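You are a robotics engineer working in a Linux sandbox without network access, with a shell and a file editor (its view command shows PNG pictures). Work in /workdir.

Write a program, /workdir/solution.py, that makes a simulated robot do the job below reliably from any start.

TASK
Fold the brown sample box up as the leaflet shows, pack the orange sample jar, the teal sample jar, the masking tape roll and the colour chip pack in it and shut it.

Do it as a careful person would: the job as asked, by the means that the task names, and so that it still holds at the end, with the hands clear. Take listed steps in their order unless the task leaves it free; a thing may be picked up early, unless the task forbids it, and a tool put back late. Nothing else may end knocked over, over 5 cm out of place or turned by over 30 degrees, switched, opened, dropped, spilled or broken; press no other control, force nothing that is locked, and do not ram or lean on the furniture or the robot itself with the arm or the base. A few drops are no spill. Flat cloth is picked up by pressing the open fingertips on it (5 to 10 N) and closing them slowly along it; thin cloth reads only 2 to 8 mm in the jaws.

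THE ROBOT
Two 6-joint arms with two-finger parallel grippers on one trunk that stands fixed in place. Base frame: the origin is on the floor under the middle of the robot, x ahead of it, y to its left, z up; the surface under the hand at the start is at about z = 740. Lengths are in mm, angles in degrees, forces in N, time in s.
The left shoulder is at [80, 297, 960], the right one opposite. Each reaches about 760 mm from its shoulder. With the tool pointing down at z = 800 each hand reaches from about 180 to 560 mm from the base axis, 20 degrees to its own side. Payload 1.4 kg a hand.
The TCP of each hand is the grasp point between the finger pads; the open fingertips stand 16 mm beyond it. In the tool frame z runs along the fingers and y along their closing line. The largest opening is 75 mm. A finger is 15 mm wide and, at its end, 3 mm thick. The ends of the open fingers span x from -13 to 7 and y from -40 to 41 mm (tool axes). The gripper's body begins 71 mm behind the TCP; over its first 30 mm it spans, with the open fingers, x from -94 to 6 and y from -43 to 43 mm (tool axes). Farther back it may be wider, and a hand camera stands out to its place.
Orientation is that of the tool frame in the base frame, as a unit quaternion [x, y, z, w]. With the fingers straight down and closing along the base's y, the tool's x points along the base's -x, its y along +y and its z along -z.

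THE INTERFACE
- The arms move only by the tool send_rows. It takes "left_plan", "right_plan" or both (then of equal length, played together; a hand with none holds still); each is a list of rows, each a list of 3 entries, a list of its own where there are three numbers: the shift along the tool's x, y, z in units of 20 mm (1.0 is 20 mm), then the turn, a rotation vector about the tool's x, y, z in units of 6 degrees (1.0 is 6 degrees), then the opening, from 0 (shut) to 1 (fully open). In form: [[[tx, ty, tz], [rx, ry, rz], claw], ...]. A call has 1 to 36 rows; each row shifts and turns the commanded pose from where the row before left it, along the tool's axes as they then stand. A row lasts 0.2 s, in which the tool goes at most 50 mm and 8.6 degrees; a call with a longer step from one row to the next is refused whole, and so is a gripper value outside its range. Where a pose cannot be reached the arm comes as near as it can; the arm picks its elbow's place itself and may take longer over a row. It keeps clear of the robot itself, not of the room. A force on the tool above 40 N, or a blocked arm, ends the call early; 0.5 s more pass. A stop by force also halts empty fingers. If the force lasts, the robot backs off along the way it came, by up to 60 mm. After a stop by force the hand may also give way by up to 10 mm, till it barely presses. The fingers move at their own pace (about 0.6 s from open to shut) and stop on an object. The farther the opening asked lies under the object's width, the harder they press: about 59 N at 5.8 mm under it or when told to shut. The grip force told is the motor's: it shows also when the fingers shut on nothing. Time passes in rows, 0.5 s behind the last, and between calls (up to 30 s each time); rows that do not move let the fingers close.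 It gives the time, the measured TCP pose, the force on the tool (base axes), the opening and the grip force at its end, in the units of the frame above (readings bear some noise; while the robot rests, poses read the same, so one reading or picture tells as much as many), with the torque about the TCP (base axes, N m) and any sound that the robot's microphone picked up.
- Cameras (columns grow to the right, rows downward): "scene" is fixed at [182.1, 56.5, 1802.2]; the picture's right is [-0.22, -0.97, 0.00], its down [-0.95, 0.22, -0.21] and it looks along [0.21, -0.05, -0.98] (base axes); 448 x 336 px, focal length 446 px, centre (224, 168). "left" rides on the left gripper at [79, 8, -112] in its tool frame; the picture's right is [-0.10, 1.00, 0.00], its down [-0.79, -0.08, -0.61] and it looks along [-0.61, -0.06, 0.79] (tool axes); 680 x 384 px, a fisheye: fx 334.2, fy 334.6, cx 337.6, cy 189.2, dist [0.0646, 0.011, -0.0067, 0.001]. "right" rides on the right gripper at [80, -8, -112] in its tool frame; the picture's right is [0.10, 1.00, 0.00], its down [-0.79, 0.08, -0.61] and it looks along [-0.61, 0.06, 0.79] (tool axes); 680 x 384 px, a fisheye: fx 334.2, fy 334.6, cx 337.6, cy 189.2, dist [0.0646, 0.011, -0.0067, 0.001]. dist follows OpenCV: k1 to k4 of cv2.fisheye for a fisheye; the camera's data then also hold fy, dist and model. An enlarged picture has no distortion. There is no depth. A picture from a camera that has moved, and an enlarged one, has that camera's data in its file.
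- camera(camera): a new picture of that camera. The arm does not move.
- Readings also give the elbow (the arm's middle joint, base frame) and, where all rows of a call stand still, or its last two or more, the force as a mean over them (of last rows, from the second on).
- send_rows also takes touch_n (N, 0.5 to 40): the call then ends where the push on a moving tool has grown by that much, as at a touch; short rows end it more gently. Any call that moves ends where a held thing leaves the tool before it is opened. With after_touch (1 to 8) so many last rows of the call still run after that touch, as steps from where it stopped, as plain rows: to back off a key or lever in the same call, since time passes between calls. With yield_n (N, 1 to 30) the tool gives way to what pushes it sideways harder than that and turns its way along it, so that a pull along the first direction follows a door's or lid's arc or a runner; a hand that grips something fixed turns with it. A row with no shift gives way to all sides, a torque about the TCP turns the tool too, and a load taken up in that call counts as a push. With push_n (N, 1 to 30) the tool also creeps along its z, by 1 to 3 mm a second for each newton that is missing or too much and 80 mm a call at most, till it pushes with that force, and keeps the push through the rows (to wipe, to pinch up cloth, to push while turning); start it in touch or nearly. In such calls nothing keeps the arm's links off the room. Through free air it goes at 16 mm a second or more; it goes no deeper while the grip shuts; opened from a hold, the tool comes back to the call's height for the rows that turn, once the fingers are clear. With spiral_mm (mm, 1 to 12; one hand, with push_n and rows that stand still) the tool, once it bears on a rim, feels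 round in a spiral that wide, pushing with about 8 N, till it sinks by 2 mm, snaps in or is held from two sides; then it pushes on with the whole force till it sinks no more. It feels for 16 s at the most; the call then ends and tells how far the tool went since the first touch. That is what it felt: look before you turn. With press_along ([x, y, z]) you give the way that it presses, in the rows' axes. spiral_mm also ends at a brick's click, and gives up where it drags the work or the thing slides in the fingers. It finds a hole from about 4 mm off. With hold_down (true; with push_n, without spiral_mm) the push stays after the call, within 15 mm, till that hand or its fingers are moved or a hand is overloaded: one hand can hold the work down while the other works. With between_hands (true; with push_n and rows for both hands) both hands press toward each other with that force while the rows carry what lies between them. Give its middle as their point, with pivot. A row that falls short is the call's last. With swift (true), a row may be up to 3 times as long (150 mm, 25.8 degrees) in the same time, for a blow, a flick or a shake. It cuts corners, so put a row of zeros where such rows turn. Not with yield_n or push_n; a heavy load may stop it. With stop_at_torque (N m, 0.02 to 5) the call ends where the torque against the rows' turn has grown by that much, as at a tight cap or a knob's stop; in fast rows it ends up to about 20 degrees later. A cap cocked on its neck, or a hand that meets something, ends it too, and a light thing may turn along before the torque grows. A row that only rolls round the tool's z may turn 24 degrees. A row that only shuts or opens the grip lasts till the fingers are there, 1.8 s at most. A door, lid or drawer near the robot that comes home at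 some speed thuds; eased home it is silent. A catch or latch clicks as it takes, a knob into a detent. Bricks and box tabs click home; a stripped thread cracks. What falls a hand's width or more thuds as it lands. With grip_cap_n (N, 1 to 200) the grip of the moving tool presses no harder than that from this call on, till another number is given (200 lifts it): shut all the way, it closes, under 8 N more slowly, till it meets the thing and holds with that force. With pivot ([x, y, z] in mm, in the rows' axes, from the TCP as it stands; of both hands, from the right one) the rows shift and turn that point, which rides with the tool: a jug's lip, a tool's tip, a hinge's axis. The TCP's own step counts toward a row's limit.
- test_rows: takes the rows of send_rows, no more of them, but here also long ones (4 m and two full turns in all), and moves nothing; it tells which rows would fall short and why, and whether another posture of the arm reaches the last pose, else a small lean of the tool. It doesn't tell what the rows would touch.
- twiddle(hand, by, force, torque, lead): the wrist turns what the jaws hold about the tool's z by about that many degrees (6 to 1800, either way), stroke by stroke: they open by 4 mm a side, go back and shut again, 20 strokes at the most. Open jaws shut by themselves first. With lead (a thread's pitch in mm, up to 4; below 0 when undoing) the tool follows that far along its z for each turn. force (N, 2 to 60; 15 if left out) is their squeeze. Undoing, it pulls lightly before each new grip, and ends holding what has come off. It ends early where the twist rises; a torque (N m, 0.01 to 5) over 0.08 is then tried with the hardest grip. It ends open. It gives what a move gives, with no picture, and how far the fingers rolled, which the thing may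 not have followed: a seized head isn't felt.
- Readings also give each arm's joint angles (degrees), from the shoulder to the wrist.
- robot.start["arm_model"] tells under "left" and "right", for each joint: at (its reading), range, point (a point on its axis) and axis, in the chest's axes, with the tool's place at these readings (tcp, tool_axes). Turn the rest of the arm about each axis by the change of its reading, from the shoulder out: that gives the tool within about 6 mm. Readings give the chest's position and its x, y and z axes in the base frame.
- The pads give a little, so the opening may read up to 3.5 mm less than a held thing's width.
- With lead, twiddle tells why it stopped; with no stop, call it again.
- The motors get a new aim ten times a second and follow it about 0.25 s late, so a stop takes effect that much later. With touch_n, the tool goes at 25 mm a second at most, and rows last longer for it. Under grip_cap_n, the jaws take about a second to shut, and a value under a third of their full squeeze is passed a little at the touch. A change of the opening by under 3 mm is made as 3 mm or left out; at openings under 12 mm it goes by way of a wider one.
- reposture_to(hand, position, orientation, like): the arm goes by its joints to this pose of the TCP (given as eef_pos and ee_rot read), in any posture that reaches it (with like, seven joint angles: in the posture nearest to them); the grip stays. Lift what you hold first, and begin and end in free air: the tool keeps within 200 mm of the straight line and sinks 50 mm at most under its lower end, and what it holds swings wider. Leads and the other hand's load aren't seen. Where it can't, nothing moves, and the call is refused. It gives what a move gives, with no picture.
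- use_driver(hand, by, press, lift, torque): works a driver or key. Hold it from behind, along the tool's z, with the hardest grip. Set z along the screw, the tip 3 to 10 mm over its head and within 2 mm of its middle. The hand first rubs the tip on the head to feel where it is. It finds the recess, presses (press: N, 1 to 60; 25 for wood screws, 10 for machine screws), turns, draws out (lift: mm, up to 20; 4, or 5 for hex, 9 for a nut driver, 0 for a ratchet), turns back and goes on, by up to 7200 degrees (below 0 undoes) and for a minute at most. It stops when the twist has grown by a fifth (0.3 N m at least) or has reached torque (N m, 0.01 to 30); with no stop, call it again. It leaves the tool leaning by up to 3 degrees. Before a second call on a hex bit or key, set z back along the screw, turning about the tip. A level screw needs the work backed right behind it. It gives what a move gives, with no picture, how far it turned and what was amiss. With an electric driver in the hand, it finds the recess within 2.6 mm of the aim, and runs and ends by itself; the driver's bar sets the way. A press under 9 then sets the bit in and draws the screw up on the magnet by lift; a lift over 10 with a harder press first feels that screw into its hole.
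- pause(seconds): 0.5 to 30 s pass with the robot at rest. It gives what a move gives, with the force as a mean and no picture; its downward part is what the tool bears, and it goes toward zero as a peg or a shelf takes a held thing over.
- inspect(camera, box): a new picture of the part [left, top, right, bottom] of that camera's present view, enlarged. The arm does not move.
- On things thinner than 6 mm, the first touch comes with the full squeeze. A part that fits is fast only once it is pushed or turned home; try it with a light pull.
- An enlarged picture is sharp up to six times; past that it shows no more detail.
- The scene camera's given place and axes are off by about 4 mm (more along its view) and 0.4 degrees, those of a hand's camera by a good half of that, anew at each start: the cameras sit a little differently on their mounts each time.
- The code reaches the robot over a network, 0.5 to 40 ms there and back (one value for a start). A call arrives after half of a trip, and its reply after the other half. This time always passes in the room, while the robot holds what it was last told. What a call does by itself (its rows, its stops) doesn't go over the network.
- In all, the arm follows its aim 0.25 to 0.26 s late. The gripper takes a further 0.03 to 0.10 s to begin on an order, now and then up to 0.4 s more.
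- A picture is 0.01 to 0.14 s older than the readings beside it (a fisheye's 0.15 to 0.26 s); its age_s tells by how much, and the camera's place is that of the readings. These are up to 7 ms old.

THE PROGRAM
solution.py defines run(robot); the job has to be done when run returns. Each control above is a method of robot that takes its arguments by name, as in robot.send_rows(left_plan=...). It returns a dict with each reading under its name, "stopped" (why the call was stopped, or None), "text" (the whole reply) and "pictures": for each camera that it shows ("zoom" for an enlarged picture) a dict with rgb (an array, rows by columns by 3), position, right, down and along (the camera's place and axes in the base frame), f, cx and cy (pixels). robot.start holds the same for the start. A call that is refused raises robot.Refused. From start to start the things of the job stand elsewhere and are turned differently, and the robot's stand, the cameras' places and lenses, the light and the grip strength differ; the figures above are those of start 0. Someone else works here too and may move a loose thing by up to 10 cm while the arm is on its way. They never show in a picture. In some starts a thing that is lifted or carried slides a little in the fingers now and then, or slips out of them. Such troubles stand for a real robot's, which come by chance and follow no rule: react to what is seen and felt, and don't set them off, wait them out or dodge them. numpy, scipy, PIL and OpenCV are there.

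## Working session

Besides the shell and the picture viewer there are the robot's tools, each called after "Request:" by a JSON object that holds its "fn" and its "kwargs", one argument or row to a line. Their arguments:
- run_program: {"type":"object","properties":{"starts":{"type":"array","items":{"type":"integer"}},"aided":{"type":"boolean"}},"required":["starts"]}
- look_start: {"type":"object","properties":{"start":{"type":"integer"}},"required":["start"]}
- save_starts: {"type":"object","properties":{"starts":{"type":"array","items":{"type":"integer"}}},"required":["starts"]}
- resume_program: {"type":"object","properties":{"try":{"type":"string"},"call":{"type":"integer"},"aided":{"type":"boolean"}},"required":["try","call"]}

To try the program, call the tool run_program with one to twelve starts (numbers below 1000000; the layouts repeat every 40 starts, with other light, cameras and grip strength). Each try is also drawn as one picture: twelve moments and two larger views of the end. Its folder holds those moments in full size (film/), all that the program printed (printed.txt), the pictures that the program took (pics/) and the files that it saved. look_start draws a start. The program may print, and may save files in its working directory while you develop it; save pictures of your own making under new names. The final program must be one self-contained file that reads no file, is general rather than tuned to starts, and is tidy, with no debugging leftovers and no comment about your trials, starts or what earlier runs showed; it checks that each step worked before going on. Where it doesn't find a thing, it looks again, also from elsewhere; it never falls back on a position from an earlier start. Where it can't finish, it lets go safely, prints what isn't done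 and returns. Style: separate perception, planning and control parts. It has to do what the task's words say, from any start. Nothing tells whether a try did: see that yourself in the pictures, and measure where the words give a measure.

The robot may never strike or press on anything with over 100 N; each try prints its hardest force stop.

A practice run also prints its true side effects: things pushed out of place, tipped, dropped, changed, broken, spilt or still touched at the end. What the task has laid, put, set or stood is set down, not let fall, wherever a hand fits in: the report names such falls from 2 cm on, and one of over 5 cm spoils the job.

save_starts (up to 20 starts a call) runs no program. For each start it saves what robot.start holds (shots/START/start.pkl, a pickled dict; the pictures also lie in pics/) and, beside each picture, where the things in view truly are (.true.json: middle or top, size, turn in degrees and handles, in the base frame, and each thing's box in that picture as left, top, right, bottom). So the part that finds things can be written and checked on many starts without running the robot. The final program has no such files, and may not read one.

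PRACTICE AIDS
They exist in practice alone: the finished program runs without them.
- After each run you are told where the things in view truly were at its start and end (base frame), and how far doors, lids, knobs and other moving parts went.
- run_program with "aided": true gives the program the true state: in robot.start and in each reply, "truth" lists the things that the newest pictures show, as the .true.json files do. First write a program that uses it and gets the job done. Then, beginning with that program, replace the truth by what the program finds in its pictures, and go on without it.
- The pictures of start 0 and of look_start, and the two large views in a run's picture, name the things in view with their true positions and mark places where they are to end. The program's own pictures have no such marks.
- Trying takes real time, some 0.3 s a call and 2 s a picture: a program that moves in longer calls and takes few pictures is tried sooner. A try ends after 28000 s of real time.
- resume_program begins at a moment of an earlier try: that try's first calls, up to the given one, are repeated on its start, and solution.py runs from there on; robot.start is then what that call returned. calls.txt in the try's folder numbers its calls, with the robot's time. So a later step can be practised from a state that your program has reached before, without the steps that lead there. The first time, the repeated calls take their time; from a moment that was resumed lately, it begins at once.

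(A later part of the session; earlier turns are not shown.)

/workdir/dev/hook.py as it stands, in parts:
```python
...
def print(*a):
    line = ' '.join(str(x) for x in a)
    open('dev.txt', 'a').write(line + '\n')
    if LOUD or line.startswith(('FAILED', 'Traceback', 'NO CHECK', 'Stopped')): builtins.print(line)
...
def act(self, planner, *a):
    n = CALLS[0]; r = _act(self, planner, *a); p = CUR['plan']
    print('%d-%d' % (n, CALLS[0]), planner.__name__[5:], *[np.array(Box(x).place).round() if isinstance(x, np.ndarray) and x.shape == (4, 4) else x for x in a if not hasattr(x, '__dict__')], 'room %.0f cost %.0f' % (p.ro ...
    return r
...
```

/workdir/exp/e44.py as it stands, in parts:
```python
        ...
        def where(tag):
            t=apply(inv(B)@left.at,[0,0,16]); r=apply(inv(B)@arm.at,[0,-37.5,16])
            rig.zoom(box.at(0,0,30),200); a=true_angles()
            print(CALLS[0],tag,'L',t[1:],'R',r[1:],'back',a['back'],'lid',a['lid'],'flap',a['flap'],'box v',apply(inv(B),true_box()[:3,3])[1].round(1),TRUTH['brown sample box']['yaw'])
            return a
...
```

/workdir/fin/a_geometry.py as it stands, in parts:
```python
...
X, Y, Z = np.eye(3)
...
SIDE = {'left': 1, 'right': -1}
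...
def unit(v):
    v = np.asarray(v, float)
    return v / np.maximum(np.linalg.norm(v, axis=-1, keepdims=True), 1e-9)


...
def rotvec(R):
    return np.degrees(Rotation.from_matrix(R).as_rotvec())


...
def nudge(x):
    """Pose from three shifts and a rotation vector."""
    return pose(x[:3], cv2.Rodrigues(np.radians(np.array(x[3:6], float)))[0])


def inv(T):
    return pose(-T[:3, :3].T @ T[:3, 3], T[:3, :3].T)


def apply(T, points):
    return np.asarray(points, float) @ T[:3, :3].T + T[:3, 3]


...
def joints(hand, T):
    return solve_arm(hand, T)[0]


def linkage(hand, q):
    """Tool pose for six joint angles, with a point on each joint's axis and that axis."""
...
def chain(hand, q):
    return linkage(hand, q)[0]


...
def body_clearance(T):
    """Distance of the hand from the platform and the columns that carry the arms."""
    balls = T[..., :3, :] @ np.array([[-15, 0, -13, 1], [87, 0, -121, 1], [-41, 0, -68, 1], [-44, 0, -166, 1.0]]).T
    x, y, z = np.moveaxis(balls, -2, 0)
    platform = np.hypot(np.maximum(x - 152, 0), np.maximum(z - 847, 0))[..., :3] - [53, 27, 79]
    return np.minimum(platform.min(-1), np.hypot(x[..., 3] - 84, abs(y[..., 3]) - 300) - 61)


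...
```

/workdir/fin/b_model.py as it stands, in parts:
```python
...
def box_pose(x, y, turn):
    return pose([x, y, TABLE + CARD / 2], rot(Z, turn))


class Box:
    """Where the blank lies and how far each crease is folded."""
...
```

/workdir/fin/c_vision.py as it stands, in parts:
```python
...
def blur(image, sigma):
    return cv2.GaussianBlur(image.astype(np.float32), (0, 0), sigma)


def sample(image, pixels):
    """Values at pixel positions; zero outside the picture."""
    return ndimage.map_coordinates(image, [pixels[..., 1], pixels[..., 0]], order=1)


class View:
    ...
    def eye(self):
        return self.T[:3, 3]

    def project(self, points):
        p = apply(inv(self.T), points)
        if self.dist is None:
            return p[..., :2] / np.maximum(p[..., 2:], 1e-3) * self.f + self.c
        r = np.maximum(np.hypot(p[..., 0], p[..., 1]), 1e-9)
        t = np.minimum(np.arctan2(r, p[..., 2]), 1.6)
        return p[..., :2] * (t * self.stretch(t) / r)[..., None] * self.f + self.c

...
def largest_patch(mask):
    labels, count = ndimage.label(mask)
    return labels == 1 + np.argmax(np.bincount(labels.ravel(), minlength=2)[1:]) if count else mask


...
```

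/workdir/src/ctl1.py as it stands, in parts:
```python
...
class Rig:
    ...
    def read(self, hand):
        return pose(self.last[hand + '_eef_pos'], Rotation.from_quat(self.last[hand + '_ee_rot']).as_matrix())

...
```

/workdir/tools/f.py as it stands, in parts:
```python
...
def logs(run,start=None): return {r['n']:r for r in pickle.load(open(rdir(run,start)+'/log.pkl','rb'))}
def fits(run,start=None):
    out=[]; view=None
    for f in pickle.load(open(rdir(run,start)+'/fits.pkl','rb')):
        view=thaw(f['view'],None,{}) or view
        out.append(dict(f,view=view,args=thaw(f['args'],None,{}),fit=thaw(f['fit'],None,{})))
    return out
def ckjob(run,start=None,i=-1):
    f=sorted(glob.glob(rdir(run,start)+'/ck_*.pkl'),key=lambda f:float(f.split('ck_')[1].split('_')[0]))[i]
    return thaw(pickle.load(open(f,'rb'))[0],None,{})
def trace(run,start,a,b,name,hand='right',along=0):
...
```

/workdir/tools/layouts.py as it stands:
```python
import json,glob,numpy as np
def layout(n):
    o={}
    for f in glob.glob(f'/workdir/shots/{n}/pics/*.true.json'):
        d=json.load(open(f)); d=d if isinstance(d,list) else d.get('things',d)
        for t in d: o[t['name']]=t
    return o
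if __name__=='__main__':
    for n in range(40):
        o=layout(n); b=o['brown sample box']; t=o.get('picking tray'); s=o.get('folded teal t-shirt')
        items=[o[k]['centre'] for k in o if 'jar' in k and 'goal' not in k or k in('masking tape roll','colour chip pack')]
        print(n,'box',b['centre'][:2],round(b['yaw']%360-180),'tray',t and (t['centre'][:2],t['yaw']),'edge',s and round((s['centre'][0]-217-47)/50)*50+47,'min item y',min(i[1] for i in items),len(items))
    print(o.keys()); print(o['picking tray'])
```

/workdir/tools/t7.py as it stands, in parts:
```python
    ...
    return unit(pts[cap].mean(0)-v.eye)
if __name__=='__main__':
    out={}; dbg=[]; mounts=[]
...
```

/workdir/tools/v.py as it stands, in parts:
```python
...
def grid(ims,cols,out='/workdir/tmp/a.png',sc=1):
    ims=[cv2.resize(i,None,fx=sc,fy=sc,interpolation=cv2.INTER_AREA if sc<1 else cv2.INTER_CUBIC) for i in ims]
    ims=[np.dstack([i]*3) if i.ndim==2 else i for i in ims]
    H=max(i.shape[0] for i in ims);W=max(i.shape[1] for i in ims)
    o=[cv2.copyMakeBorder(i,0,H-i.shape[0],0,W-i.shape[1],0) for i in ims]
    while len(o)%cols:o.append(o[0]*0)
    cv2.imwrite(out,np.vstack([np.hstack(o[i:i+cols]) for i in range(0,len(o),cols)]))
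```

View /tmp/a.png

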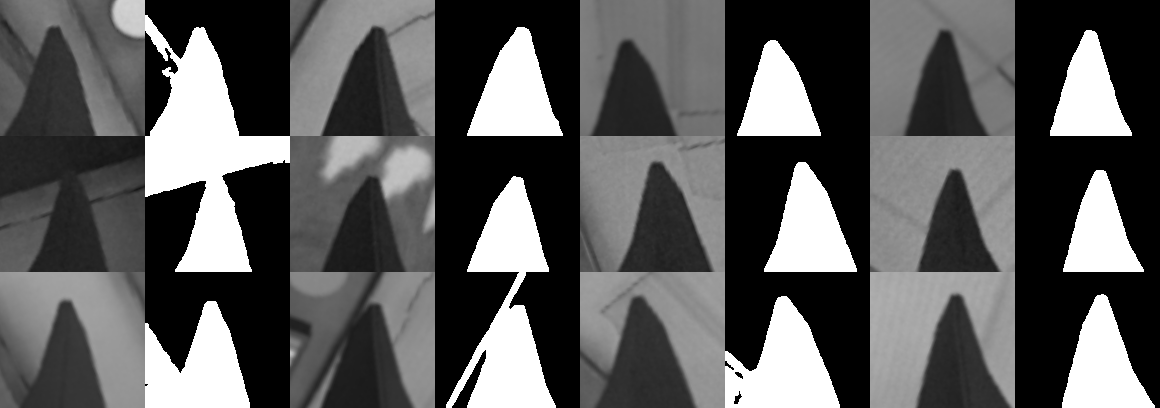

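```bash
cd /workdir && cat > tools/t8.py <<'E'
exec(open('/workdir/tools/f.py').read())
np.set_printoptions(precision=2)
TIP_MARK=np.array([2.8,39.8,12.0])
def tip_ray(views, mount, side):
    view=copy.copy(views[0]); view.T=mount
    centre=TIP_MARK*[1,side,1]; sight=unit(centre-view.eye); up=unit(Z-sight*sight[2])
    a,b=np.meshgrid(np.arange(-18,18.1,.25),np.arange(15,-19,-.25))
    pts=centre+a[...,None]*np.cross(up,sight)+b[...,None]*up
    px=view.project(pts)
    g=np.max([sample(blur(v.rgb[...,0],0.5),px) for v in views],0)
    dark=largest_patch(g<np.percentile(g,[8,60]).mean())
    cap=dark&(np.cumsum(dark.sum(1))<50*16)[:,None]
    return view.T[:3,:3].T@unit(pts[cap].mean(0)-view.eye), np.hstack([g,dark*255.]).astype(np.uint8)
dbg=[]
for run,st in (('064',8),('064',2),('063',4)):
    job=ckjob(run,st,0); F=fits(run,st)
    for h in SIDE:
        c=job.arms[h].calibration
        qs=[s[0] for s in c.samples]
        views=[f['view'] for f in F if f['kind']=='flat' and any(np.allclose(f['view'].q,q) for q in qs)]
        o=''
        for nv in (3,99):
          for s in (1,-1):
            r,im=tip_ray(views[:nv],c.given,s); dbg.append(im)
            for M in (c.given,c.mount)[:1+(nv>3)]:
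                d=M[:3,:3]@r; o+=str((M[:3,3]+d*(12-M[2,3])/d[2]-TIP_MARK*[1,s,1])[:2])
            o+=' | '
        print(st,h,len(views),c.numbers[6:],o)
grid(dbg[:12],4,'/tmp/a.png')
E
python3 tools/t8.py
```

```text
8 left 8 [-1.07 -0.66  2.09 -0.31 -0.08 -0.03] [-2.1   2.87] | [-1.55  0.65] | [-2.08  2.91][-2.29  1.03] | [-1.57  0.7 ][-1.85 -0.11] | 
8 right 12 [ 0.46  2.52 -1.04 -0.45 -0.   -0.02] [ 1.04 -1.18] | [ 0.11 -0.96] | [ 1.02 -1.16][-3.09  0.65] | [ 0.08 -0.9 ][-4.04 -1.  ] | 
2 left 9 [ 0.42  0.18  0.14 -0.15  0.02 -0.02] [-0.14 -0.5 ] | [0.2  0.11] | [-0.14 -0.5 ][-0.82 -0.04] | [0.21 0.11][-0.52  0.44] | 
2 right 12 [ 0.84  3.22  0.74 -0.04 -0.11 -0.16] [ 2.2 -0.9] | [ 2.18 -0.63] | [ 2.21 -0.9 ][-1.54  0.41] | [ 2.22 -0.65][-1.75 -0.24] | Traceback (most recent call last):
  File "/workdir/tools/t8.py", line 16, in <module>
    job=ckjob(run,st,0); F=fits(run,st)
  File "<string>", line 16, in ckjob
IndexError: list index out of range
```

```bash
cd /workdir && cat > tools/t9.py <<'E'
exec(open('/workdir/tools/f.py').read())
s=open('/workdir/tools/t8.py').read(); exec(s[s.index('TIP_MARK='):s.index('dbg=[]')])
np.set_printoptions(precision=2)
def grav(h,q):
    T,p,d=linkage(h,q)
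    coms=[((p[1]+p[2])/2,1.5,2),((p[2]+p[3])/2,1.2,3),((p[3]+p[4])/2,0.4,4),(apply(T,[-20,0,-100]),0.9,6)]
    return sum(np.where(np.arange(6)<k,(np.cross(c-p,[0,0,-9.81*m])*d).sum(1)/1000,0) for c,m,k in coms)
D=[]
for run,st in (('064',8),('064',2)):
    job=ckjob(run,st,0); F=fits(run,st)
    for h in SIDE:
        c=job.arms[h].calibration
        fs=[[f for f in F if f['kind']=='flat' and np.allclose(f['view'].q,s[0])][-1] for s in c.samples]
        rays=[tip_ray([f['view'] for f in fs],c.given,s)[0] for s in (1,-1)]
        D.append((st,h,c,fs,rays))
def solve(d,flex=np.zeros(6),play=0,tips=True,truth=False,show=False):
    st,h,c,fs,rays=d
    guess,doubt=(np.array(x) for x in zip(*c.places))
    G=[grav(h,s[0]) for s in c.samples]
    tp=np.array([Box([f for f,s in zip(fs,c.samples) if s[3]==i][0]['truth'][0]).place for i in range(len(guess))])
    def misses(x,raw=False):
        places,mount=x[12:].reshape(-1,3),c.given@nudge(x[6:12])
        rows=[x[:12]/np.repeat([3,2,0.3],[6,3,3]),((places-tp)/0.5 if truth else (places-guess)/10).ravel()]; out=[]
        if tips: rows+=[np.cross(mount[:3,:3]@r,TIP_MARK*[1,s,1]-mount[:3,3])/0.25 for r,s in zip(rays,(1,-1))]
        for (q,seen,w,i),g in zip(c.samples,G):
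            E=inv(box_pose(*places[i]))@chain(h,q+x[:6]+flex*g+play*np.tanh(g/0.1))@mount@seen
            rows.append(w@np.r_[E[:3,3],rotvec(E[:3,:3])]); out.append(np.r_[E[:3,3],rotvec(E[:3,:3])])
        return np.array(out) if raw else np.concatenate(rows)
    r=least_squares(misses,np.r_[c.numbers,guess.ravel()],loss='soft_l1',f_scale=2,ftol=1e-4)
    if show: print(st,h[0],'cost %.0f'%r.cost,r.x[:12].round(1),'err',(r.x[-3:]-tp[-1]).round(1),'rms',np.sqrt((misses(r.x,True)**2).mean(0)).round(1))
    return r.cost
if __name__=='__main__':
  for kw in (dict(tips=False),dict(),dict(truth=True)):
    print(kw); [solve(d,show=True,**kw) for d in D]
  from scipy.optimize import minimize
  for name,mk in (('play',lambda v:dict(play=v)),('f2',lambda v:dict(flex=np.array([0,v,0,0,0,0]))),('f3',lambda v:dict(flex=np.array([0,0,v,0,0,0]))),('f456',lambda v:dict(flex=np.array([0,0,0,v,v,v])*2))):
    print(name,[round(sum(solve(d,truth=True,**mk(v)) for d in D)) for v in (-0.2,0,0.1,0.2,0.4)])
E
time python3 tools/t9.py
```

```text
{'tips': False}
8 l cost 9 [-0.1  1.  -0.5 -0.   1.   3.5 -1.1 -0.6  2.1 -0.3 -0.1 -0. ] err [ 4.7 -2.6  0.1] rms [1.6 0.8 0.9 0.1 0.3 0.2]
8 r cost 16 [ 0.3  0.1  0.3 -1.2  0.9  1.1  0.5  2.5 -1.1 -0.5 -0.  -0. ] err [ 4.  -1.3  0.1] rms [1.3 1.  0.9 0.4 0.2 0.2]
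2 l cost 16 [-0.7  0.4  0.7  1.7  0.5  0.8  0.3  0.4 -0.4 -0.1  0.  -0. ] err [-6.2  0.7  0.5] rms [2.3 1.6 2.1 0.3 0.3 0.3]
2 r cost 34 [ 0.4 -0.5  1.1 -0.5  1.7 -1.1  0.8  3.2  0.7 -0.  -0.1 -0.2] err [-2.9 -1.9  0.5] rms [1.6 2.1 1.6 0.5 0.4 0.3]
{}
8 l cost 11 [-0.1  0.8 -0.5  0.2  1.   3.4 -1.8 -2.3  3.  -0.3 -0.  -0.2] err [ 4.4 -2.2  0.1] rms [1.8 0.6 0.8 0.1 0.3 0.2]
8 r cost 26 [ 0.2  0.1 -0.3 -0.6  0.9  1.   1.2 -0.4 -0.1 -0.5 -0.1  0.2] err [ 4.3 -1.1 -0. ] rms [1.4 1.8 0.9 0.4 0.2 0.2]
2 l cost 17 [-0.7  0.4  0.7  1.8  0.4  0.7  0.1 -0.2 -0.8 -0.1  0.1 -0.1] err [-6.5  1.1  0.5] rms [2.2 1.6 2.  0.3 0.3 0.3]
2 r cost 36 [ 0.4 -0.4  0.8 -0.2  1.7 -1.   0.9  1.9  1.1 -0.  -0.1 -0.1] err [-2.4 -1.7  0.5] rms [1.9 2.2 1.6 0.5 0.4 0.3]
{'truth': True}
8 l cost 14 [ 0.1 -0.1  0.9 -0.2  1.   3.5 -1.8 -2.4  2.8 -0.3 -0.  -0.2] err [ 0.2 -0.3 -0. ] rms [1.8 1.2 1.  0.2 0.3 0.2]
8 r cost 33 [ 0.6 -0.4  0.4 -0.8  0.9  1.   1.2 -0.4 -1.2 -0.5 -0.1  0.2] err [0.4 0.1 0.3] rms [1.1 2.1 1.3 0.4 0.2 0.2]
2 l cost 21 [-1.1  1.5 -1.2  2.6  0.4  0.5  0.1 -0.3 -0.6 -0.1  0.1 -0.1] err [-0.2  0.2  0.8] rms [2.2 1.9 2.2 0.3 0.2 0.3]
2 r cost 39 [ 0.5 -0.1  0.3 -0.1  1.7 -1.1  1.   1.9  1.4 -0.  -0.1 -0.1] err [-0.6 -0.1  0.6] rms [2.  2.7 1.6 0.5 0.3 0.3]
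play [141, 108, 102, 104, 129]
f2 [159, 108, 110, 132, 217]
f3 [112, 108, 106, 105, 105]
f456 [124, 108, 103, 100, 102]
real	0m47.886s
user	0m47.103s
sys	0m0.315s
```

```bash
cd /workdir && cat > tools/t10.py <<'E'
s=open('/workdir/tools/t9.py').read(); exec(s[:s.index('def solve')])
# linear analysis: per-sample features, shared coefficients
rows=[];Y=[];feat=[];blocks=[]
for k,(st,h,c,fs,rays) in enumerate(D):
    L=logs('064',st)
    def res(x,extra):
        mount=c.given@nudge(x[6:12]); out=[x[:12]/np.repeat([3,2,0.3],[6,3,3])]+[np.cross(mount[:3,:3]@r,TIP_MARK*[1,s,1]-mount[:3,3])/0.25 for r,s in zip(rays,(1,-1))]
        for (q,seen,w,i),f,e in zip(c.samples,fs,extra):
            E=inv(f['truth'][0])@chain(h,q+x[:6]+e)@mount@seen
            out.append(w@np.r_[E[:3,3],rotvec(E[:3,:3])])
        return np.concatenate(out)
    n=len(fs); z=np.zeros((n,6)); x0=c.numbers; r0=res(x0,z)
    J=np.array([(res(x0+0.01*e,z)-r0)/0.01 for e in np.eye(12)]).T
    way=np.array([np.tanh((joints(h,L[f['n']]['arms'][h]['aim'])-joints(h,L[f['n']]['arms'][h]['read']))/0.2) for f in fs])
    G=np.array([grav(h,s[0]) for s in c.samples]); Q=np.array([s[0] for s in c.samples])
    fe={}
    for nm,A in (('way',way),('sg',np.tanh(G/0.05)),('g',G),('q',(Q-Q.mean(0))/100)):
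        for j in range(6): fe[nm+str(j+1)]=(res(x0,0.01*A*np.eye(6)[j])-r0)/0.01
    P=np.eye(len(r0))-J@np.linalg.pinv(J)
    Y.append(P@r0); feat.append({k:P@v for k,v in fe.items()})
y=np.concatenate(Y); F={k:np.concatenate([f[k] for f in feat]) for k in feat[0]}
print('chi2',y@y,len(y)); chosen=[]
for it in range(7):
    def fit(ks): A=np.array([F[k] for k in ks]).T; c=np.linalg.lstsq(A,-y,rcond=None)[0]; return ((y+A@c)**2).sum(),c
    k=min((k for k in F if k not in chosen and abs(F[k]).max()>1e-3),key=lambda k:fit(chosen+[k])[0]); chosen.append(k); print(chosen,*fit(chosen))
E
python3 tools/t10.py
```

```text
Traceback (most recent call last):
  File "/workdir/tools/t10.py", line 12, in <module>
    n=len(fs); z=np.zeros((n,6)); x0=c.numbers; r0=res(x0,z)
                                                   ~~~^^^^^^
  File "/workdir/tools/t10.py", line 9, in res
    E=inv(f['truth'][0])@chain(h,q+x[:6]+e)@mount@seen
                         ~~~~~^^^^^^^^^^^^^
  File "<string>", line 146, in chain
  File "<string>", line 140, in linkage
ValueError: matmul: Input operand 1 has a mismatch in its core dimension 0, with gufunc signature (n?,k),(k,m?)->(n?,m?) (size 0 is different from 3)
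```

```bash
cd /workdir && sed -i 's/rows=\[\];Y=\[\]/rows=[];YY=[]/; s/    Y.append/    YY.append/; s/np.concatenate(Y)/np.concatenate(YY)/' tools/t10.py && python3 tools/t10.py
```

```text
chi2 292.2963590946691 318
['g4'] 270.56294604375 [0.69]
['g4', 'q6'] 251.5524325913326 [ 0.7  -0.35]
['g4', 'q6', 'way1'] 238.76333200252225 [ 0.7  -0.34 -0.18]
['g4', 'q6', 'way1', 'g2'] 234.26125313988274 [ 0.72 -0.33 -0.18  0.04]
['g4', 'q6', 'way1', 'g2', 'way2'] 230.32068222305332 [ 0.72 -0.33 -0.18  0.06 -0.08]
['g4', 'q6', 'way1', 'g2', 'way2', 'q5'] 228.30711587882126 [ 0.73 -0.34 -0.17  0.06 -0.08  0.36]
['g4', 'q6', 'way1', 'g2', 'way2', 'q5', 'g5'] 223.52276996511765 [ 0.74 -0.27 -0.18  0.06 -0.09  1.36  1.02]
```

```bash
cd /workdir && python3 - <<'E'
exec(open('/workdir/tools/f.py').read())
for run,st in (('064',8),('064',2),('064',4),('063',4)):
    try: L=logs(run,st)
    except Exception as e: continue
    for n,r in L.items():
        if 'would meet' in r['text']:
            h='right' if 'right hand out' in r['text'] else 'left'
            T=r['arms'][h]['read']; _,p,_=linkage(h,joints(h,T))
            print(st,n,h,'dt %.1f'%(r['t']-L[n-1]['t']),re.search(r'row \d+',r['text'])[0],'cam',apply(T,[87,0,-121]),'tcp',T[:3,3],'j4',p[3],'j5',p[4],'q',joints(h,T),'%.0f'%body_clearance(T))
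E
cat exp/e47.py
```

```text
8 8 right dt 2.1 row 6 cam [ 102.9 -221.8  982.9] tcp [ 217.2 -194.2  891.4] j4 [ 196.  -245.  1128.2] j5 [ 218.4 -236.  1058.3] q [ 22.  -26.  145.7  41.4  82.3  22.8] 44
8 167 right dt 5.0 row 20 cam [ 114.1 -251.2 1012.5] tcp [ 224.9 -247.8  912.9] j4 [ 216.6 -261.5 1156.7] j5 [ 232.4 -257.7 1084.5] q [ 13.8 -23.9 137.9  53.4  90.1  15.3] 65
8 183 right dt 4.7 row 18 cam [ 117.2 -241.1  994. ] tcp [ 229.7 -248.6  896.5] j4 [ 214.1 -269.6 1139.3] j5 [ 232.  -266.  1067.6] q [ 11.2 -24.  142.   47.8  89.3  20.6] 57
8 200 right dt 5.0 row 19 cam [ 117.2 -243.3  999.2] tcp [ 230.6 -246.1  902.6] j4 [ 214.5 -264.9 1145.6] j5 [ 232.6 -260.8 1074. ] q [ 12.8 -24.1 140.5  49.   89.8  18.9] 62
import time
def run(robot):
    rig=Rig(robot); rng=np.random.default_rng(0); out=[]
    def row(A,B):
        D=inv(A)@B; return [(D[:3,3]/20).tolist(),(np.degrees(rotvec(D[:3,:3]))/6).tolist(),1.0]
    t0=time.time()
    while len(out)<2500 and time.time()-t0<500:
        h='right' if len(out)%5 else 'left'; arm=rig.arms[h]
        tip=[rng.uniform(170,420),rng.uniform(-480,60)*-SIDE[h],rng.uniform(740,850)]
        a=rng.uniform(0,2*np.pi); tilt=rng.uniform(0,62)
        T=tip_pose(tip,rot([np.cos(a),np.sin(a),0],tilt)@rot(Z,rng.uniform(-180,180))@DOWN)
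        q,m=joints(h,T)
        if m<2: continue
        mid=pose([400,250*SIDE[h],900],DOWN); q0=joints(h,mid)[0]
        P=[arm.read,mid]+[chain(h,q0+(q-q0)*s) for s in (.25,.5,.75,1)]
        r=robot.test_rows(**{h+'_plan':[row(A,B) for A,B in zip(P,P[1:])]})
        out.append((h,T,q,r['text']))
    pickle.dump(out,open('body.pkl','wb')); print(len(out),time.time()-t0)
    import collections
    print(collections.Counter(re.sub(r'[-\d.]+','',o[3])[:150] for o in out).most_common(12))
```

```bash
cd /workdir && for s in 2 4; do grep -E 'crease|!!|stand|overfold|see ' runs/064_start$s/dev.txt | cut -c1-110 | sed -n '1,26p'; echo; done
```

```text
24  see 0.89  [ 416. -153.   -2.] err [-0.1 -4.   0.6]  
61  see 0.90  [ 415. -152.   -3.] err [-1.  -3.2  0.4]  
62-76 crease far room 13 cost 0 
78  see 0.93  [ 416. -152.   -3.] err [ 0.  -3.  -0.9] far 18/18(0.6) ffe 1/0(0.9) fbe -0/0(0.9) sh 0.97
78-99 stand far 148 room 11 cost 0 
101  see 0.78  [ 414. -154.   -2.] err [-4.2 -4.9 -0.4] far 86/88(0.4) ffe -13/-12(1.0) fbe -12/-13(1.1) sh 0.
   !! 113 stopped in row 1 (right hand): the force on the tool passed its limit at 40 N (the readings are from
101-116 crease near room 9 cost 0 STOPPED
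118  see 0.72  [ 421. -154.   -3.] err [-0.3 -4.5  0.1] near -2/1(1.4) nfe 1/0(1.2) nbe 2/1(2.0) sh 0.45
118-133 crease near room 7 cost 0 
135  see 0.87  [ 422. -155.   -3.] err [ 0.2 -6.2 -0.6] near 19/19(0.5) nfe 1/0(0.7) nbe 1/1(0.6) sh 0.94
135-155 stand near 148 room 15 cost 7 
157  see 0.96  [ 412. -151.   -2.] err [-0.9 -4.6 -0.7] near 70/70(0.2) nfe 0/0(0.3) nbe 0/1(0.3) sh 0.92
157-173 overfold near 148 room 13 cost 0 
175  see 0.91  [ 415. -152.   -2.] err [ 0.4 -4.5 -0. ] near 82/82(0.3) nfe -0/-0(0.5) nbe -1/-0(0.4) sh 0.87
175-193 overfold near 152 room 11 cost 0 
195  see 0.93  [ 419. -153.   -2.] err [-0.2 -4.6 -0.8] near 84/84(0.3) nfe 1/1(0.5) nbe 1/1(0.5) sh 0.87
195-212 overfold near 156 room 11 cost 0 
214  see 0.90  [ 419. -153.   -2.] err [-1.5 -5.9  0.2] near 85/85(0.4) nfe -4/-4(0.4) nbe -3/-4(2.1) sh 0.96
214-232 overfold near 160 room 10 cost 0 
234  see 0.94  [ 425. -153.   -2.] err [-0.1 -6.1 -0.3] near 84/85(0.3) nfe -7/-7(0.4) nbe -7/-7(0.4) sh 0.89

25  see 0.91  [ 414. -197.    1.] err [-6.8  3.1 -0.3]  
62  see 0.95  [ 418. -197.    1.] err [-2.9  3.2 -0.2]  
63-79 crease far room 20 cost 0 
81  see 0.98  [ 418. -199.    1.] err [-3.2  2.1 -0.4] far 19/19(0.7) ffe 0/0(0.9) fbe 1/0(0.9) sh 0.97
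81-98 stand far 148 room 19 cost 0 
100  see 0.91  [ 419. -196.    2.] err [-5.6  5.   0.9] far 87/88(0.3) ffe -13/-13(0.5) fbe -12/-13(1.2) sh 0.
   !! 114 stopped in row 11 (right hand): the held thing left the tool
100-117 crease near room 12 cost 0 
119  see 0.76  [ 423. -199.    2.] err [-2.3  1.7  0.7] near 11/12(0.5) nfe -0/0(0.7) nbe 1/1(0.8) sh 0.62
119-132 crease near room 11 cost 0 
134  see 0.79  [ 423. -200.    2.] err [-2.8  1.4  0. ] near 28/29(0.4) nfe 0/0(0.5) nbe 1/1(0.6) sh 0.72
134-153 stand near 148 room 21 cost 7 
155  see 0.96  [ 420. -201.    2.] err [-3.   2.9  0.5] near 67/68(0.2) nfe -0/0(0.4) nbe 0/0(0.3) sh 0.97
155-171 overfold near 148 room 17 cost 0 
173  see 0.89  [ 420. -202.    2.] err [-4.5  2.   0.8] near 84/83(0.3) nfe 1/0(0.7) nbe 0/0(12.0) sh 0.95
173-187 overfold near 152 room 16 cost 0 
189  see 0.87  [ 421. -202.    2.] err [-4.9  1.9  0.7] near 84/84(0.2) nfe 1/1(0.7) nbe 1/1(0.4) sh 0.89
189-205 overfold near 156 room 16 cost 0 
207  see 0.89  [ 422. -202.    2.] err [-3.9  2.   0.7] near 85/86(0.3) nfe -8/-7(0.3) nbe -2/-7(4.6) sh 0.94
207-221 overfold near 160 room 15 cost 0 
223  see 0.87  [ 423. -202.    2.] err [-4.2  1.9  0.7] near 88/88(0.3) nfe -14/-13(0.4) nbe -4/-14(9.3) sh 0.
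```

```bash
cd /workdir && python3 - <<'E'
exec(open('/workdir/tools/f.py').read())
trace('064',4,100,116,'near'); print(); trace('064',2,157,172,'near')
E
```

```text
101 send_  a   3.7 z   7.5 k  0.2 roll  -1.6 yaw -0.2 | a   6.8 z  12.0 k  0.0 roll  -2.5 yaw  0.0 | w 68.0 g  0.0 F n   0 k  -1 z   2 
102 send_  a   3.9 z   7.7 k -0.8 roll  -1.9 yaw -0.2 | a   6.8 z  12.0 k  0.0 roll  -2.5 yaw  0.0 | w 68.0 g  0.0 F n   3 k   1 z  -2 
103 send_  a   9.2 z  12.8 k  0.7 roll  -2.9 yaw -0.0 | a   6.8 z  12.0 k  0.0 roll  -2.5 yaw  0.0 | w 68.0 g  0.0 F n  -1 k  -0 z  -4 
104 send_  a   6.2 z  12.1 k  0.3 roll  -2.4 yaw  0.5 | a   6.8 z  12.0 k  0.0 roll  -2.5 yaw  0.0 | w 68.0 g  0.0 F n   1 k   1 z  -1 
105 send_  a   6.0 z  12.1 k  0.7 roll  -2.4 yaw  0.5 | a   6.8 z  12.0 k  0.0 roll  -2.5 yaw  0.0 | w 68.0 g  0.0 F n   2 k  -0 z  -2 
106 send_  a   2.0 z  -0.8 k -0.4 roll  -1.4 yaw  0.4 | a   6.8 z   3.0 k  0.0 roll  -2.5 yaw  0.0 | w 68.0 g  0.0 F n  -0 k  -0 z   3 
107 send_  a   8.3 z   0.7 k  0.3 roll  -2.6 yaw  0.1 | a   6.8 z   3.0 k  0.0 roll  -2.5 yaw  0.0 | w 68.0 g  0.0 F n   3 k  -0 z  -2 
108 send_  a   9.1 z   2.9 k  0.8 roll  -2.9 yaw  0.1 | a   6.8 z   3.0 k  0.0 roll  -2.5 yaw  0.0 | w 68.0 g  0.1 F n   3 k  -0 z  -3 
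109 send_  a   7.8 z   4.2 k  0.8 roll  -2.8 yaw  0.1 | a   6.8 z   3.0 k  0.0 roll  -2.5 yaw  0.0 | w 68.0 g  0.0 F n   3 k   1 z  -3 
110 send_  a   4.8 z   1.0 k -0.7 roll  -2.1 yaw -0.1 | a   6.8 z   3.0 k  0.0 roll  -2.5 yaw  0.0 | w 68.0 g  0.0 F n   1 k   1 z   2 
111 send_  a   1.1 z  -2.5 k -1.2 roll  -1.5 yaw  0.2 | a   6.7 z  -0.0 k -0.0 roll  -2.5 yaw  0.0 | w 67.9 g  0.1 F n  -2 k  -0 z  22 
112 send_  a   2.2 z  -2.0 k -1.6 roll  -1.7 yaw  0.1 | a   5.9 z   0.4 k -0.0 roll  -2.5 yaw  0.0 | w 67.7 g  0.1 F n  -3 k  -2 z  22 
113 send_  a  -3.0 z  -2.3 k -1.7 roll  -2.4 yaw -0.0 | a  -2.8 z  -0.0 k -0.0 roll  -2.5 yaw  0.0 | w 50.4 g  9.2 F n  -2 k  -1 z  19 
114 send_  a  -4.9 z   2.6 k -1.9 roll  32.2 yaw -0.1 | a  -4.0 z   1.3 k -0.0 roll  41.0 yaw  0.0 | w 46.9 g  7.1 F n   3 k   0 z   3 STOP
115 send_  a  -3.1 z  -0.1 k -3.1 roll  40.7 yaw -0.7 | a  -4.7 z   1.9 k -0.0 roll  41.0 yaw  0.0 | w 45.2 g  0.1 F n  -1 k   1 z  14 
116 pause  a  -4.0 z  -1.2 k -3.1 roll  41.1 yaw -0.7 | a  -4.8 z   2.0 k -0.0 roll  41.0 yaw  0.0 | w 44.9 g  0.1 F n  -2 k   1 z  16 

158 send_  a  45.9 z  55.8 k  3.9 roll   4.1 yaw -1.8 | a  51.3 z  61.5 k  0.0 roll   3.0 yaw  0.0 | w 75.0 g  0.1 F n   1 k   1 z   2 
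159 send_  a  49.8 z  56.1 k  2.0 roll   3.5 yaw -1.0 | a  51.3 z  61.5 k  0.0 roll   3.0 yaw  0.0 | w 75.0 g  0.0 F n   2 k   2 z  -1 
160 send_  a  50.5 z  60.6 k  1.1 roll   3.1 yaw -0.1 | a  51.3 z  61.5 k  0.0 roll   3.0 yaw  0.0 | w 75.0 g  0.1 F n   2 k   4 z  -1 
161 send_  a  48.1 z  60.4 k  1.6 roll   3.4 yaw -0.3 | a  51.3 z  61.5 k  0.0 roll   3.0 yaw  0.0 | w 75.0 g  0.2 F n   1 k   2 z  -1 
162 send_  a  42.8 z  -0.8 k -0.6 roll   4.2 yaw -0.4 | a  51.2 z   3.0 k -0.0 roll   3.0 yaw  0.0 | w 74.8 g  0.2 F n  -1 k  -1 z   3 
163 send_  a  45.5 z   0.1 k -1.1 roll   3.9 yaw -0.5 | a  51.3 z   3.0 k  0.0 roll   3.0 yaw  0.0 | w 75.0 g  0.0 F n  -2 k   1 z   1 
164 send_  a  55.1 z   1.3 k  3.6 roll   2.1 yaw -0.4 | a  51.3 z   3.0 k  0.0 roll   3.0 yaw  0.0 | w 75.0 g  0.3 F n  -1 k  -0 z  -2 
165 send_  a  51.0 z   0.7 k -2.1 roll   3.2 yaw  0.1 | a  51.3 z   3.0 k  0.0 roll   3.0 yaw  0.0 | w 75.0 g  0.1 F n   3 k   2 z  -2 
166 send_  a  47.6 z   2.9 k  2.8 roll   3.3 yaw -0.9 | a  51.3 z   3.0 k  0.0 roll   3.0 yaw  0.0 | w 75.0 g  0.1 F n   2 k  -0 z  -3 
167 send_  a  43.0 z  -3.3 k  4.5 roll   4.4 yaw -1.0 | a  51.3 z   0.0 k  0.0 roll   3.0 yaw  0.0 | w 75.0 g  0.1 F n  -0 k  -0 z  23 
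168 send_  a  48.1 z  -2.4 k  1.7 roll  30.5 yaw -2.2 | a  50.9 z   0.2 k  0.0 roll  30.0 yaw  0.0 | w 74.2 g  0.0 F n  -6 k   1 z  19 
169 send_  a  46.1 z  -2.2 k  0.4 roll  31.5 yaw -3.2 | a  52.0 z  -0.4 k  0.0 roll  30.0 yaw  0.0 | w 35.0 g  0.1 F n  -8 k   1 z  18 
170 send_  a  46.0 z  -2.2 k  1.3 roll  28.6 yaw -3.2 | a  49.7 z   0.8 k  0.0 roll  27.3 yaw  0.0 | w 31.9 g  0.1 F n   1 k   4 z  19 
171 send_  a  45.0 z  -1.9 k  0.5 roll  27.1 yaw -2.8 | a  49.9 z   0.6 k  0.0 roll  25.1 yaw  0.0 | w 29.7 g  3.5 F n   2 k   4 z  18 
172 pause  a  45.1 z  -1.9 k  0.3 roll  26.9 yaw -2.8 | a  49.8 z   0.7 k -0.0 roll  25.1 yaw  0.0 | w 29.4 g  2.7 F n  -0 k   4 z  18 
```

```bash
cd /workdir && for r in 045 046 047 048; do echo == $r; head -c 1500 runs/${r}_start17/printed.txt | cut -c1-250 | head -7; done; cat exp/e35.py | head -40
```

```text
== 045
464 behind a -74.9 z 69.7 roll -45.2 w 55.1 g 0 F [ 2. -1. -2.] {} [392.0, -173.0, 741.0] -5.0  
466 roll a 9.0 z 93.2 roll -48.9 w 55.1 g 0 F [-3.  5.  3.] {'near front ear': 88.8, 'front': 85.0, 'top': 3.1, 'inner': 23.5, 'far front ear': 88.9} [392.0, -173.0, 741.0] -5.0  
468 roll a 32.8 z 82.1 roll -47.5 w 54.7 g 0 F [-2.  7.  3.] {'near front ear': 90.8, 'front': 90.5, 'top': 11.6, 'inner': 37.3, 'far front ear': 90.8} [392.0, -173.0, 741.0] -5.0  
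470 roll a 44.4 z 60.6 roll -33.9 w 47.1 g 1 F [-2.  6.  7.] {'near front ear': 101.3, 'front': 91.4, 'top': 25.1, 'inner': 58.5, 'far front ear': 104.6} [392.0, -173.0, 741.0] -5.0  
   !! 471 stopped in row 5 (left hand): the held thing left the tool; the commanded pose is now the measured one
473 roll a 43.9 z 41.9 roll -16.3 w 41.0 g 0 F [-3.  6. 11.] {'near front ear': 98.4, 'top': 22.7, 'inner': 88.4, 'far front ear': 101.1} [392.0, -173.0, 741.0] -5.0  
475 roll a 37.5 z 4.1 roll -1.8 w 41.4 g 29 F [-2.  3.  3.] {'near': 85.5, 'near front ear': 89.3, 'back': -1.1, 'front': 88.5, 'top': 7.4, 'inner': 122.5, 'far': 85.9, 'far front ear': 89.4} [389.0, -169.0, 743.0] -6.0 1 
== 046
466 roll a 24.6 z 76.7 roll -47.3 w 49.8 g 0 F [-1.  8.  3.] {'near front ear': 91.7, 'front': 90.6, 'top': 10.9, 'inner': 35.1, 'far front ear': 92.1} [392.0, -173.0, 741.0] -5.0  
468 roll a 36.8 z 55.6 roll -34.4 w 39.9 g 1 F [-0.  5.  5.] {'near front ear': 99.4, 'front': 91.2, 'top': 43.5, 'inner': 46.5, 'far front ear': 101.9} [392.0, -173.0, 741.0] -5.0  
470 roll a 36.4 z 36.9 roll -13.7 w 32.7 g 3 F [-1.  4. 11.] {'near': 84.6, 'near front ear': 93.5, 'top': 47.2, 'inner': 79.9, 'far front ear': 93.9} [392.0, -173.0, 741.0] -5.0  
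472 roll a 30.4 z 24.7 roll -4.4 w 27.0 g 4 F [-2.  5. 12.] {'near': 85.4, 'near front ear': 92.1, 'top': 45.7, 'inner': 98.7, 'far front ear': 92.1} [392.0, -173.0, 741.0] -5.0  
474 roll a 27.5 z 18.9 roll -1.2 w 27.0 g 3 F [-3.  4. 10.] {'top': 47.1, 'inner': 103.6} [392.0, -173.0, 741.0] -5.0  
476 roll a 20.8 z 16.0 roll -0.3 w 20.9 g 6 F [ 0. -3. 10.] {'near front ear': 90.6, 'top': 50.4, 'inner': 110.1, 'far front ear': 90.6} [392.0, -173.0, 741.0] -5.0  
   !! 477 stopped in row 1 (left hand): the held thing left the tool; the commanded pose is now the measured one
== 047
436 tilted off [-10.8  -1.    1.5] rot [-0.5  1.8 -0.1] w 2.3 g 56 F [ 5. -0.  7.] {'far': 92.0} [379.0, -173.0, 741.0] -5.0  
439 free off [ 1.4 -1.9  0.7] rot [-0.6 -0.9 -0.2] w 36.1 g 0 F [-0. -1. -1.] {'far': 89.6} [379.0, -173.0, 742.0] -5.0  
455 tilted off [-2.5 -0.9  1.8] rot [-1.1 -1.1  0.6] w 1.9 g 57 F [-6. -3.  7.] {'near': 91.9, 'front': 1.0} [379.0, -175.0, 743.0] -5.0 1 
458 free off [ 0.1  3.8 -3.5] rot [-0.1 -1.3  0.3] w 36.1 g 0 F [-0.  1. -2.] {'near': 89.2} [379.0, -175.0, 742.0] -5.0  
471 pinned off [-4.8 -4.4 -3. ] rot [-1.7  0.3  0.1] w 0.0 g 43 F [ 0.  1. 22.] {} [379.0, -175.0, 741.0] -5.0  
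CHECKPOINT 472 
491 free a -85.2 z 123.2 roll -44.7 w 44.8 g 0 F [ 5. -3. -1.] {'near': 85.6, 'near front ear': 84.5, 'front': 48.5, 'top': 1.4, 'inner': 21.0, 'far': 88.5, 'far front ear': 89.3} [378.0, -175.0, 741.0] -5.0  
== 048
524 up a 15.8 z 25.0 roll 0.2 w 24.7 g 0 F [ 2. -5. -1.] {} [380.0, -176.0, 741.0] -7.0  
527 sq a 9.4 z 25.4 roll -0.2 w 8.7 g 18 F [ 1. -1.  0.] {'inner': 110.3} [380.0, -176.0, 742.0] -7.0  
529 down a 10.8 z 21.8 roll -0.3 w 8.7 g 19 F [ 0. -2. 11.] {} [380.0, -176.0, 741.0] -7.0  
531 down a 11.1 z 17.6 roll -0.6 w 9.1 g 20 F [-0.  0. 21.] {'top': 79.4, 'inner': 100.9} [380.0, -176.0, 741.0] -7.0  
   !! 532 heard: click, click
533 down a 8.8 z 9.0 roll -0.1 w 9.1 g 20 F [-0. -0. 27.] {'top': 80.2, 'inner': 100.2} [380.0, -176.0, 742.0] -7.0  
   !! 534 stopped in row 1 (left hand): the force on the tool passed its limit at 108 N (the readings are from after the stop); the commanded pose is now the measured one
def seat_side(self, name):
    rig, arm, box = self.rig, self.arm, self.box
    side = PANELS[name][0]
    su, sv = np.sign(np.mean(PANELS[name][3], 0))
    c, k = box.crease(name, 0)
    T = max((self.grasp_pose(name, (su * 124, sv * 128), camera) for camera in (1, -1)), key=lambda T: T[:3, 0] @ (c - T[:3, 3]) * -1 + 1000 * (joints('right', T)[1] > 5))
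    self.hover(T @ pose([0, 0, -40]), 36)
    rig.move(arm, [T]); rig.settle(arm); rig.jaws(arm, 0)
    U = box.poses(**{side: 95})[name] @ inv(box.poses()[name]) @ T
    rig.move(arm, [Step(U, 0, -5 * Z, dwell=2)])
    self.note('tilted')
    rig.jaws(arm, 36)
    rig.move(arm, [eased(arm.name, U @ pose([0, 0, -45]))])
    self.note('free')

def run(robot):
    f = resume(robot,'044',423); box=f.box
    try:
        for n in ('far back ear','near front ear'): seat_side(f,n); f.refresh()
        f.pin(); f.refresh(); checkpoint(f)
        note=Folder.note; Folder.note=lambda s,t,*a,**k: note(s,t,*a,**k) if t in('free',) else None
        raise_front(f, Section(box,'front',53,0,-1,10)); f.refresh(); checkpoint(f)
        Folder.note=note
        push_over(f, Section(box,'front',53,0,-1,25)); checkpoint(f)
    except Failure as e: print(e)
    finally: dump()

def push_over(self, cut):
    rig, arm = self.rig, self.rig.arms['left']
    def step(a, z, roll, width, inward=0, up=0):
        tip = cut.spot(a, z)
        return Step(cut.hand(tip, roll, width), width, inward * cut.n + up * Z, tip)
    rig.move(arm, [step(-85, 120, -45, 40), step(-70, 55, -45, 40)])
    rig.settle(arm, 1.5)
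    for group in ([step(-43, 55, -45, 40, 1), step(-8, 64, -45, 40, 4), step(4, 68, -45, 40, 9, -5)], [step(14, 64, -36, 34, 9, -12)],
                  [step(19, 56, -20, 27, 5, -18)], [step(24, 48, -8, 27, 2, -17)], [step(26, 40, -3, 27, 2, -15)], [step(25, 30, 0, 27, 0, -12)], [step(18, 22, 0, 20, 0, -8)],
                  [step(10, 20, 0, 12, 0, -6)]):
        rig.move(arm, group, stride=8, turn=4, grip_cap_n=200)
        self.note('roll', cut, arm=arm)
    checkpoint(self)
```

```bash
cd /workdir && python3 - <<'E'
exec(open('/workdir/tools/f.py').read())
np.set_printoptions(precision=2)
for run,st in (('064',8),('064',2),('064',4)):
    L=logs(run,st); ns=sorted(L)
    for h in SIDE:
        R=[]
        for n in ns[1:-1]:
            r=L[n]
            if 'stopped in' in r['text']: break
            x=r['arms'][h]
            if r['control']!='send_rows' or 'reach' in r['text'] or x['wrench'].any() or x['at'][2,3]<760: continue
            q=joints(h,x['read']); d=q-joints(h,L[n-1]['arms'][h]['read'])
            R.append(np.r_[joints(h,L[n+1]['arms'][h]['aim'])-q,d])
        R=np.array(R); e,d=R[:,:6],R[:,6:]
        def m(mask): return np.array([np.median(e[mask[:,j],j]) if mask[:,j].sum()>1 else np.nan for j in range(6)])
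        print(st,h[0],'big+',m(d>4),'big-',m(d<-4)); 
        if h=='right': print('   small+',m((d>0.3)&(d<4)),'small-',m((d<-0.3)&(d>-4)))
E
```

```text
8 l big+ [0.16 1.33 1.13 0.51 0.67 0.43] big- [-0.33 -1.48 -0.56 -0.78 -0.79 -0.54]
8 r big+ [0.05 0.82 0.79 0.44 0.71 0.95] big- [-0.3  -1.04  0.19 -0.94 -0.78 -0.59]
   small+ [ nan 1.07 0.81 0.19  nan  nan] small- [-0.07   nan -0.48 -0.64   nan -0.72]
2 l big+ [0.13 1.14 0.56 0.49 1.03 0.61] big- [-0.2  -1.47 -0.85 -0.77 -0.85 -0.65]
2 r big+ [0.23 1.11 0.7  0.5  0.66 0.77] big- [-0.31 -1.26 -0.74 -0.59 -0.8  -0.49]
   small+ [ nan 1.1  0.93 0.39 0.24 0.47] small- [-0.21 -1.81 -0.63 -0.66 -0.53 -0.4 ]
4 l big+ [0.1  1.17 0.37 0.38 0.6  0.75] big- [-0.15 -1.38 -0.89 -0.77 -0.45 -0.55]
4 r big+ [-0.03  1.21  0.68  0.66  0.6   0.56] big- [-0.3  -1.08 -0.43 -0.64 -0.65 -0.73]
   small+ [ nan 1.13 0.32 0.44  nan  nan] small- [-0.48 -1.56 -0.39 -0.51 -0.36 -0.69]
```

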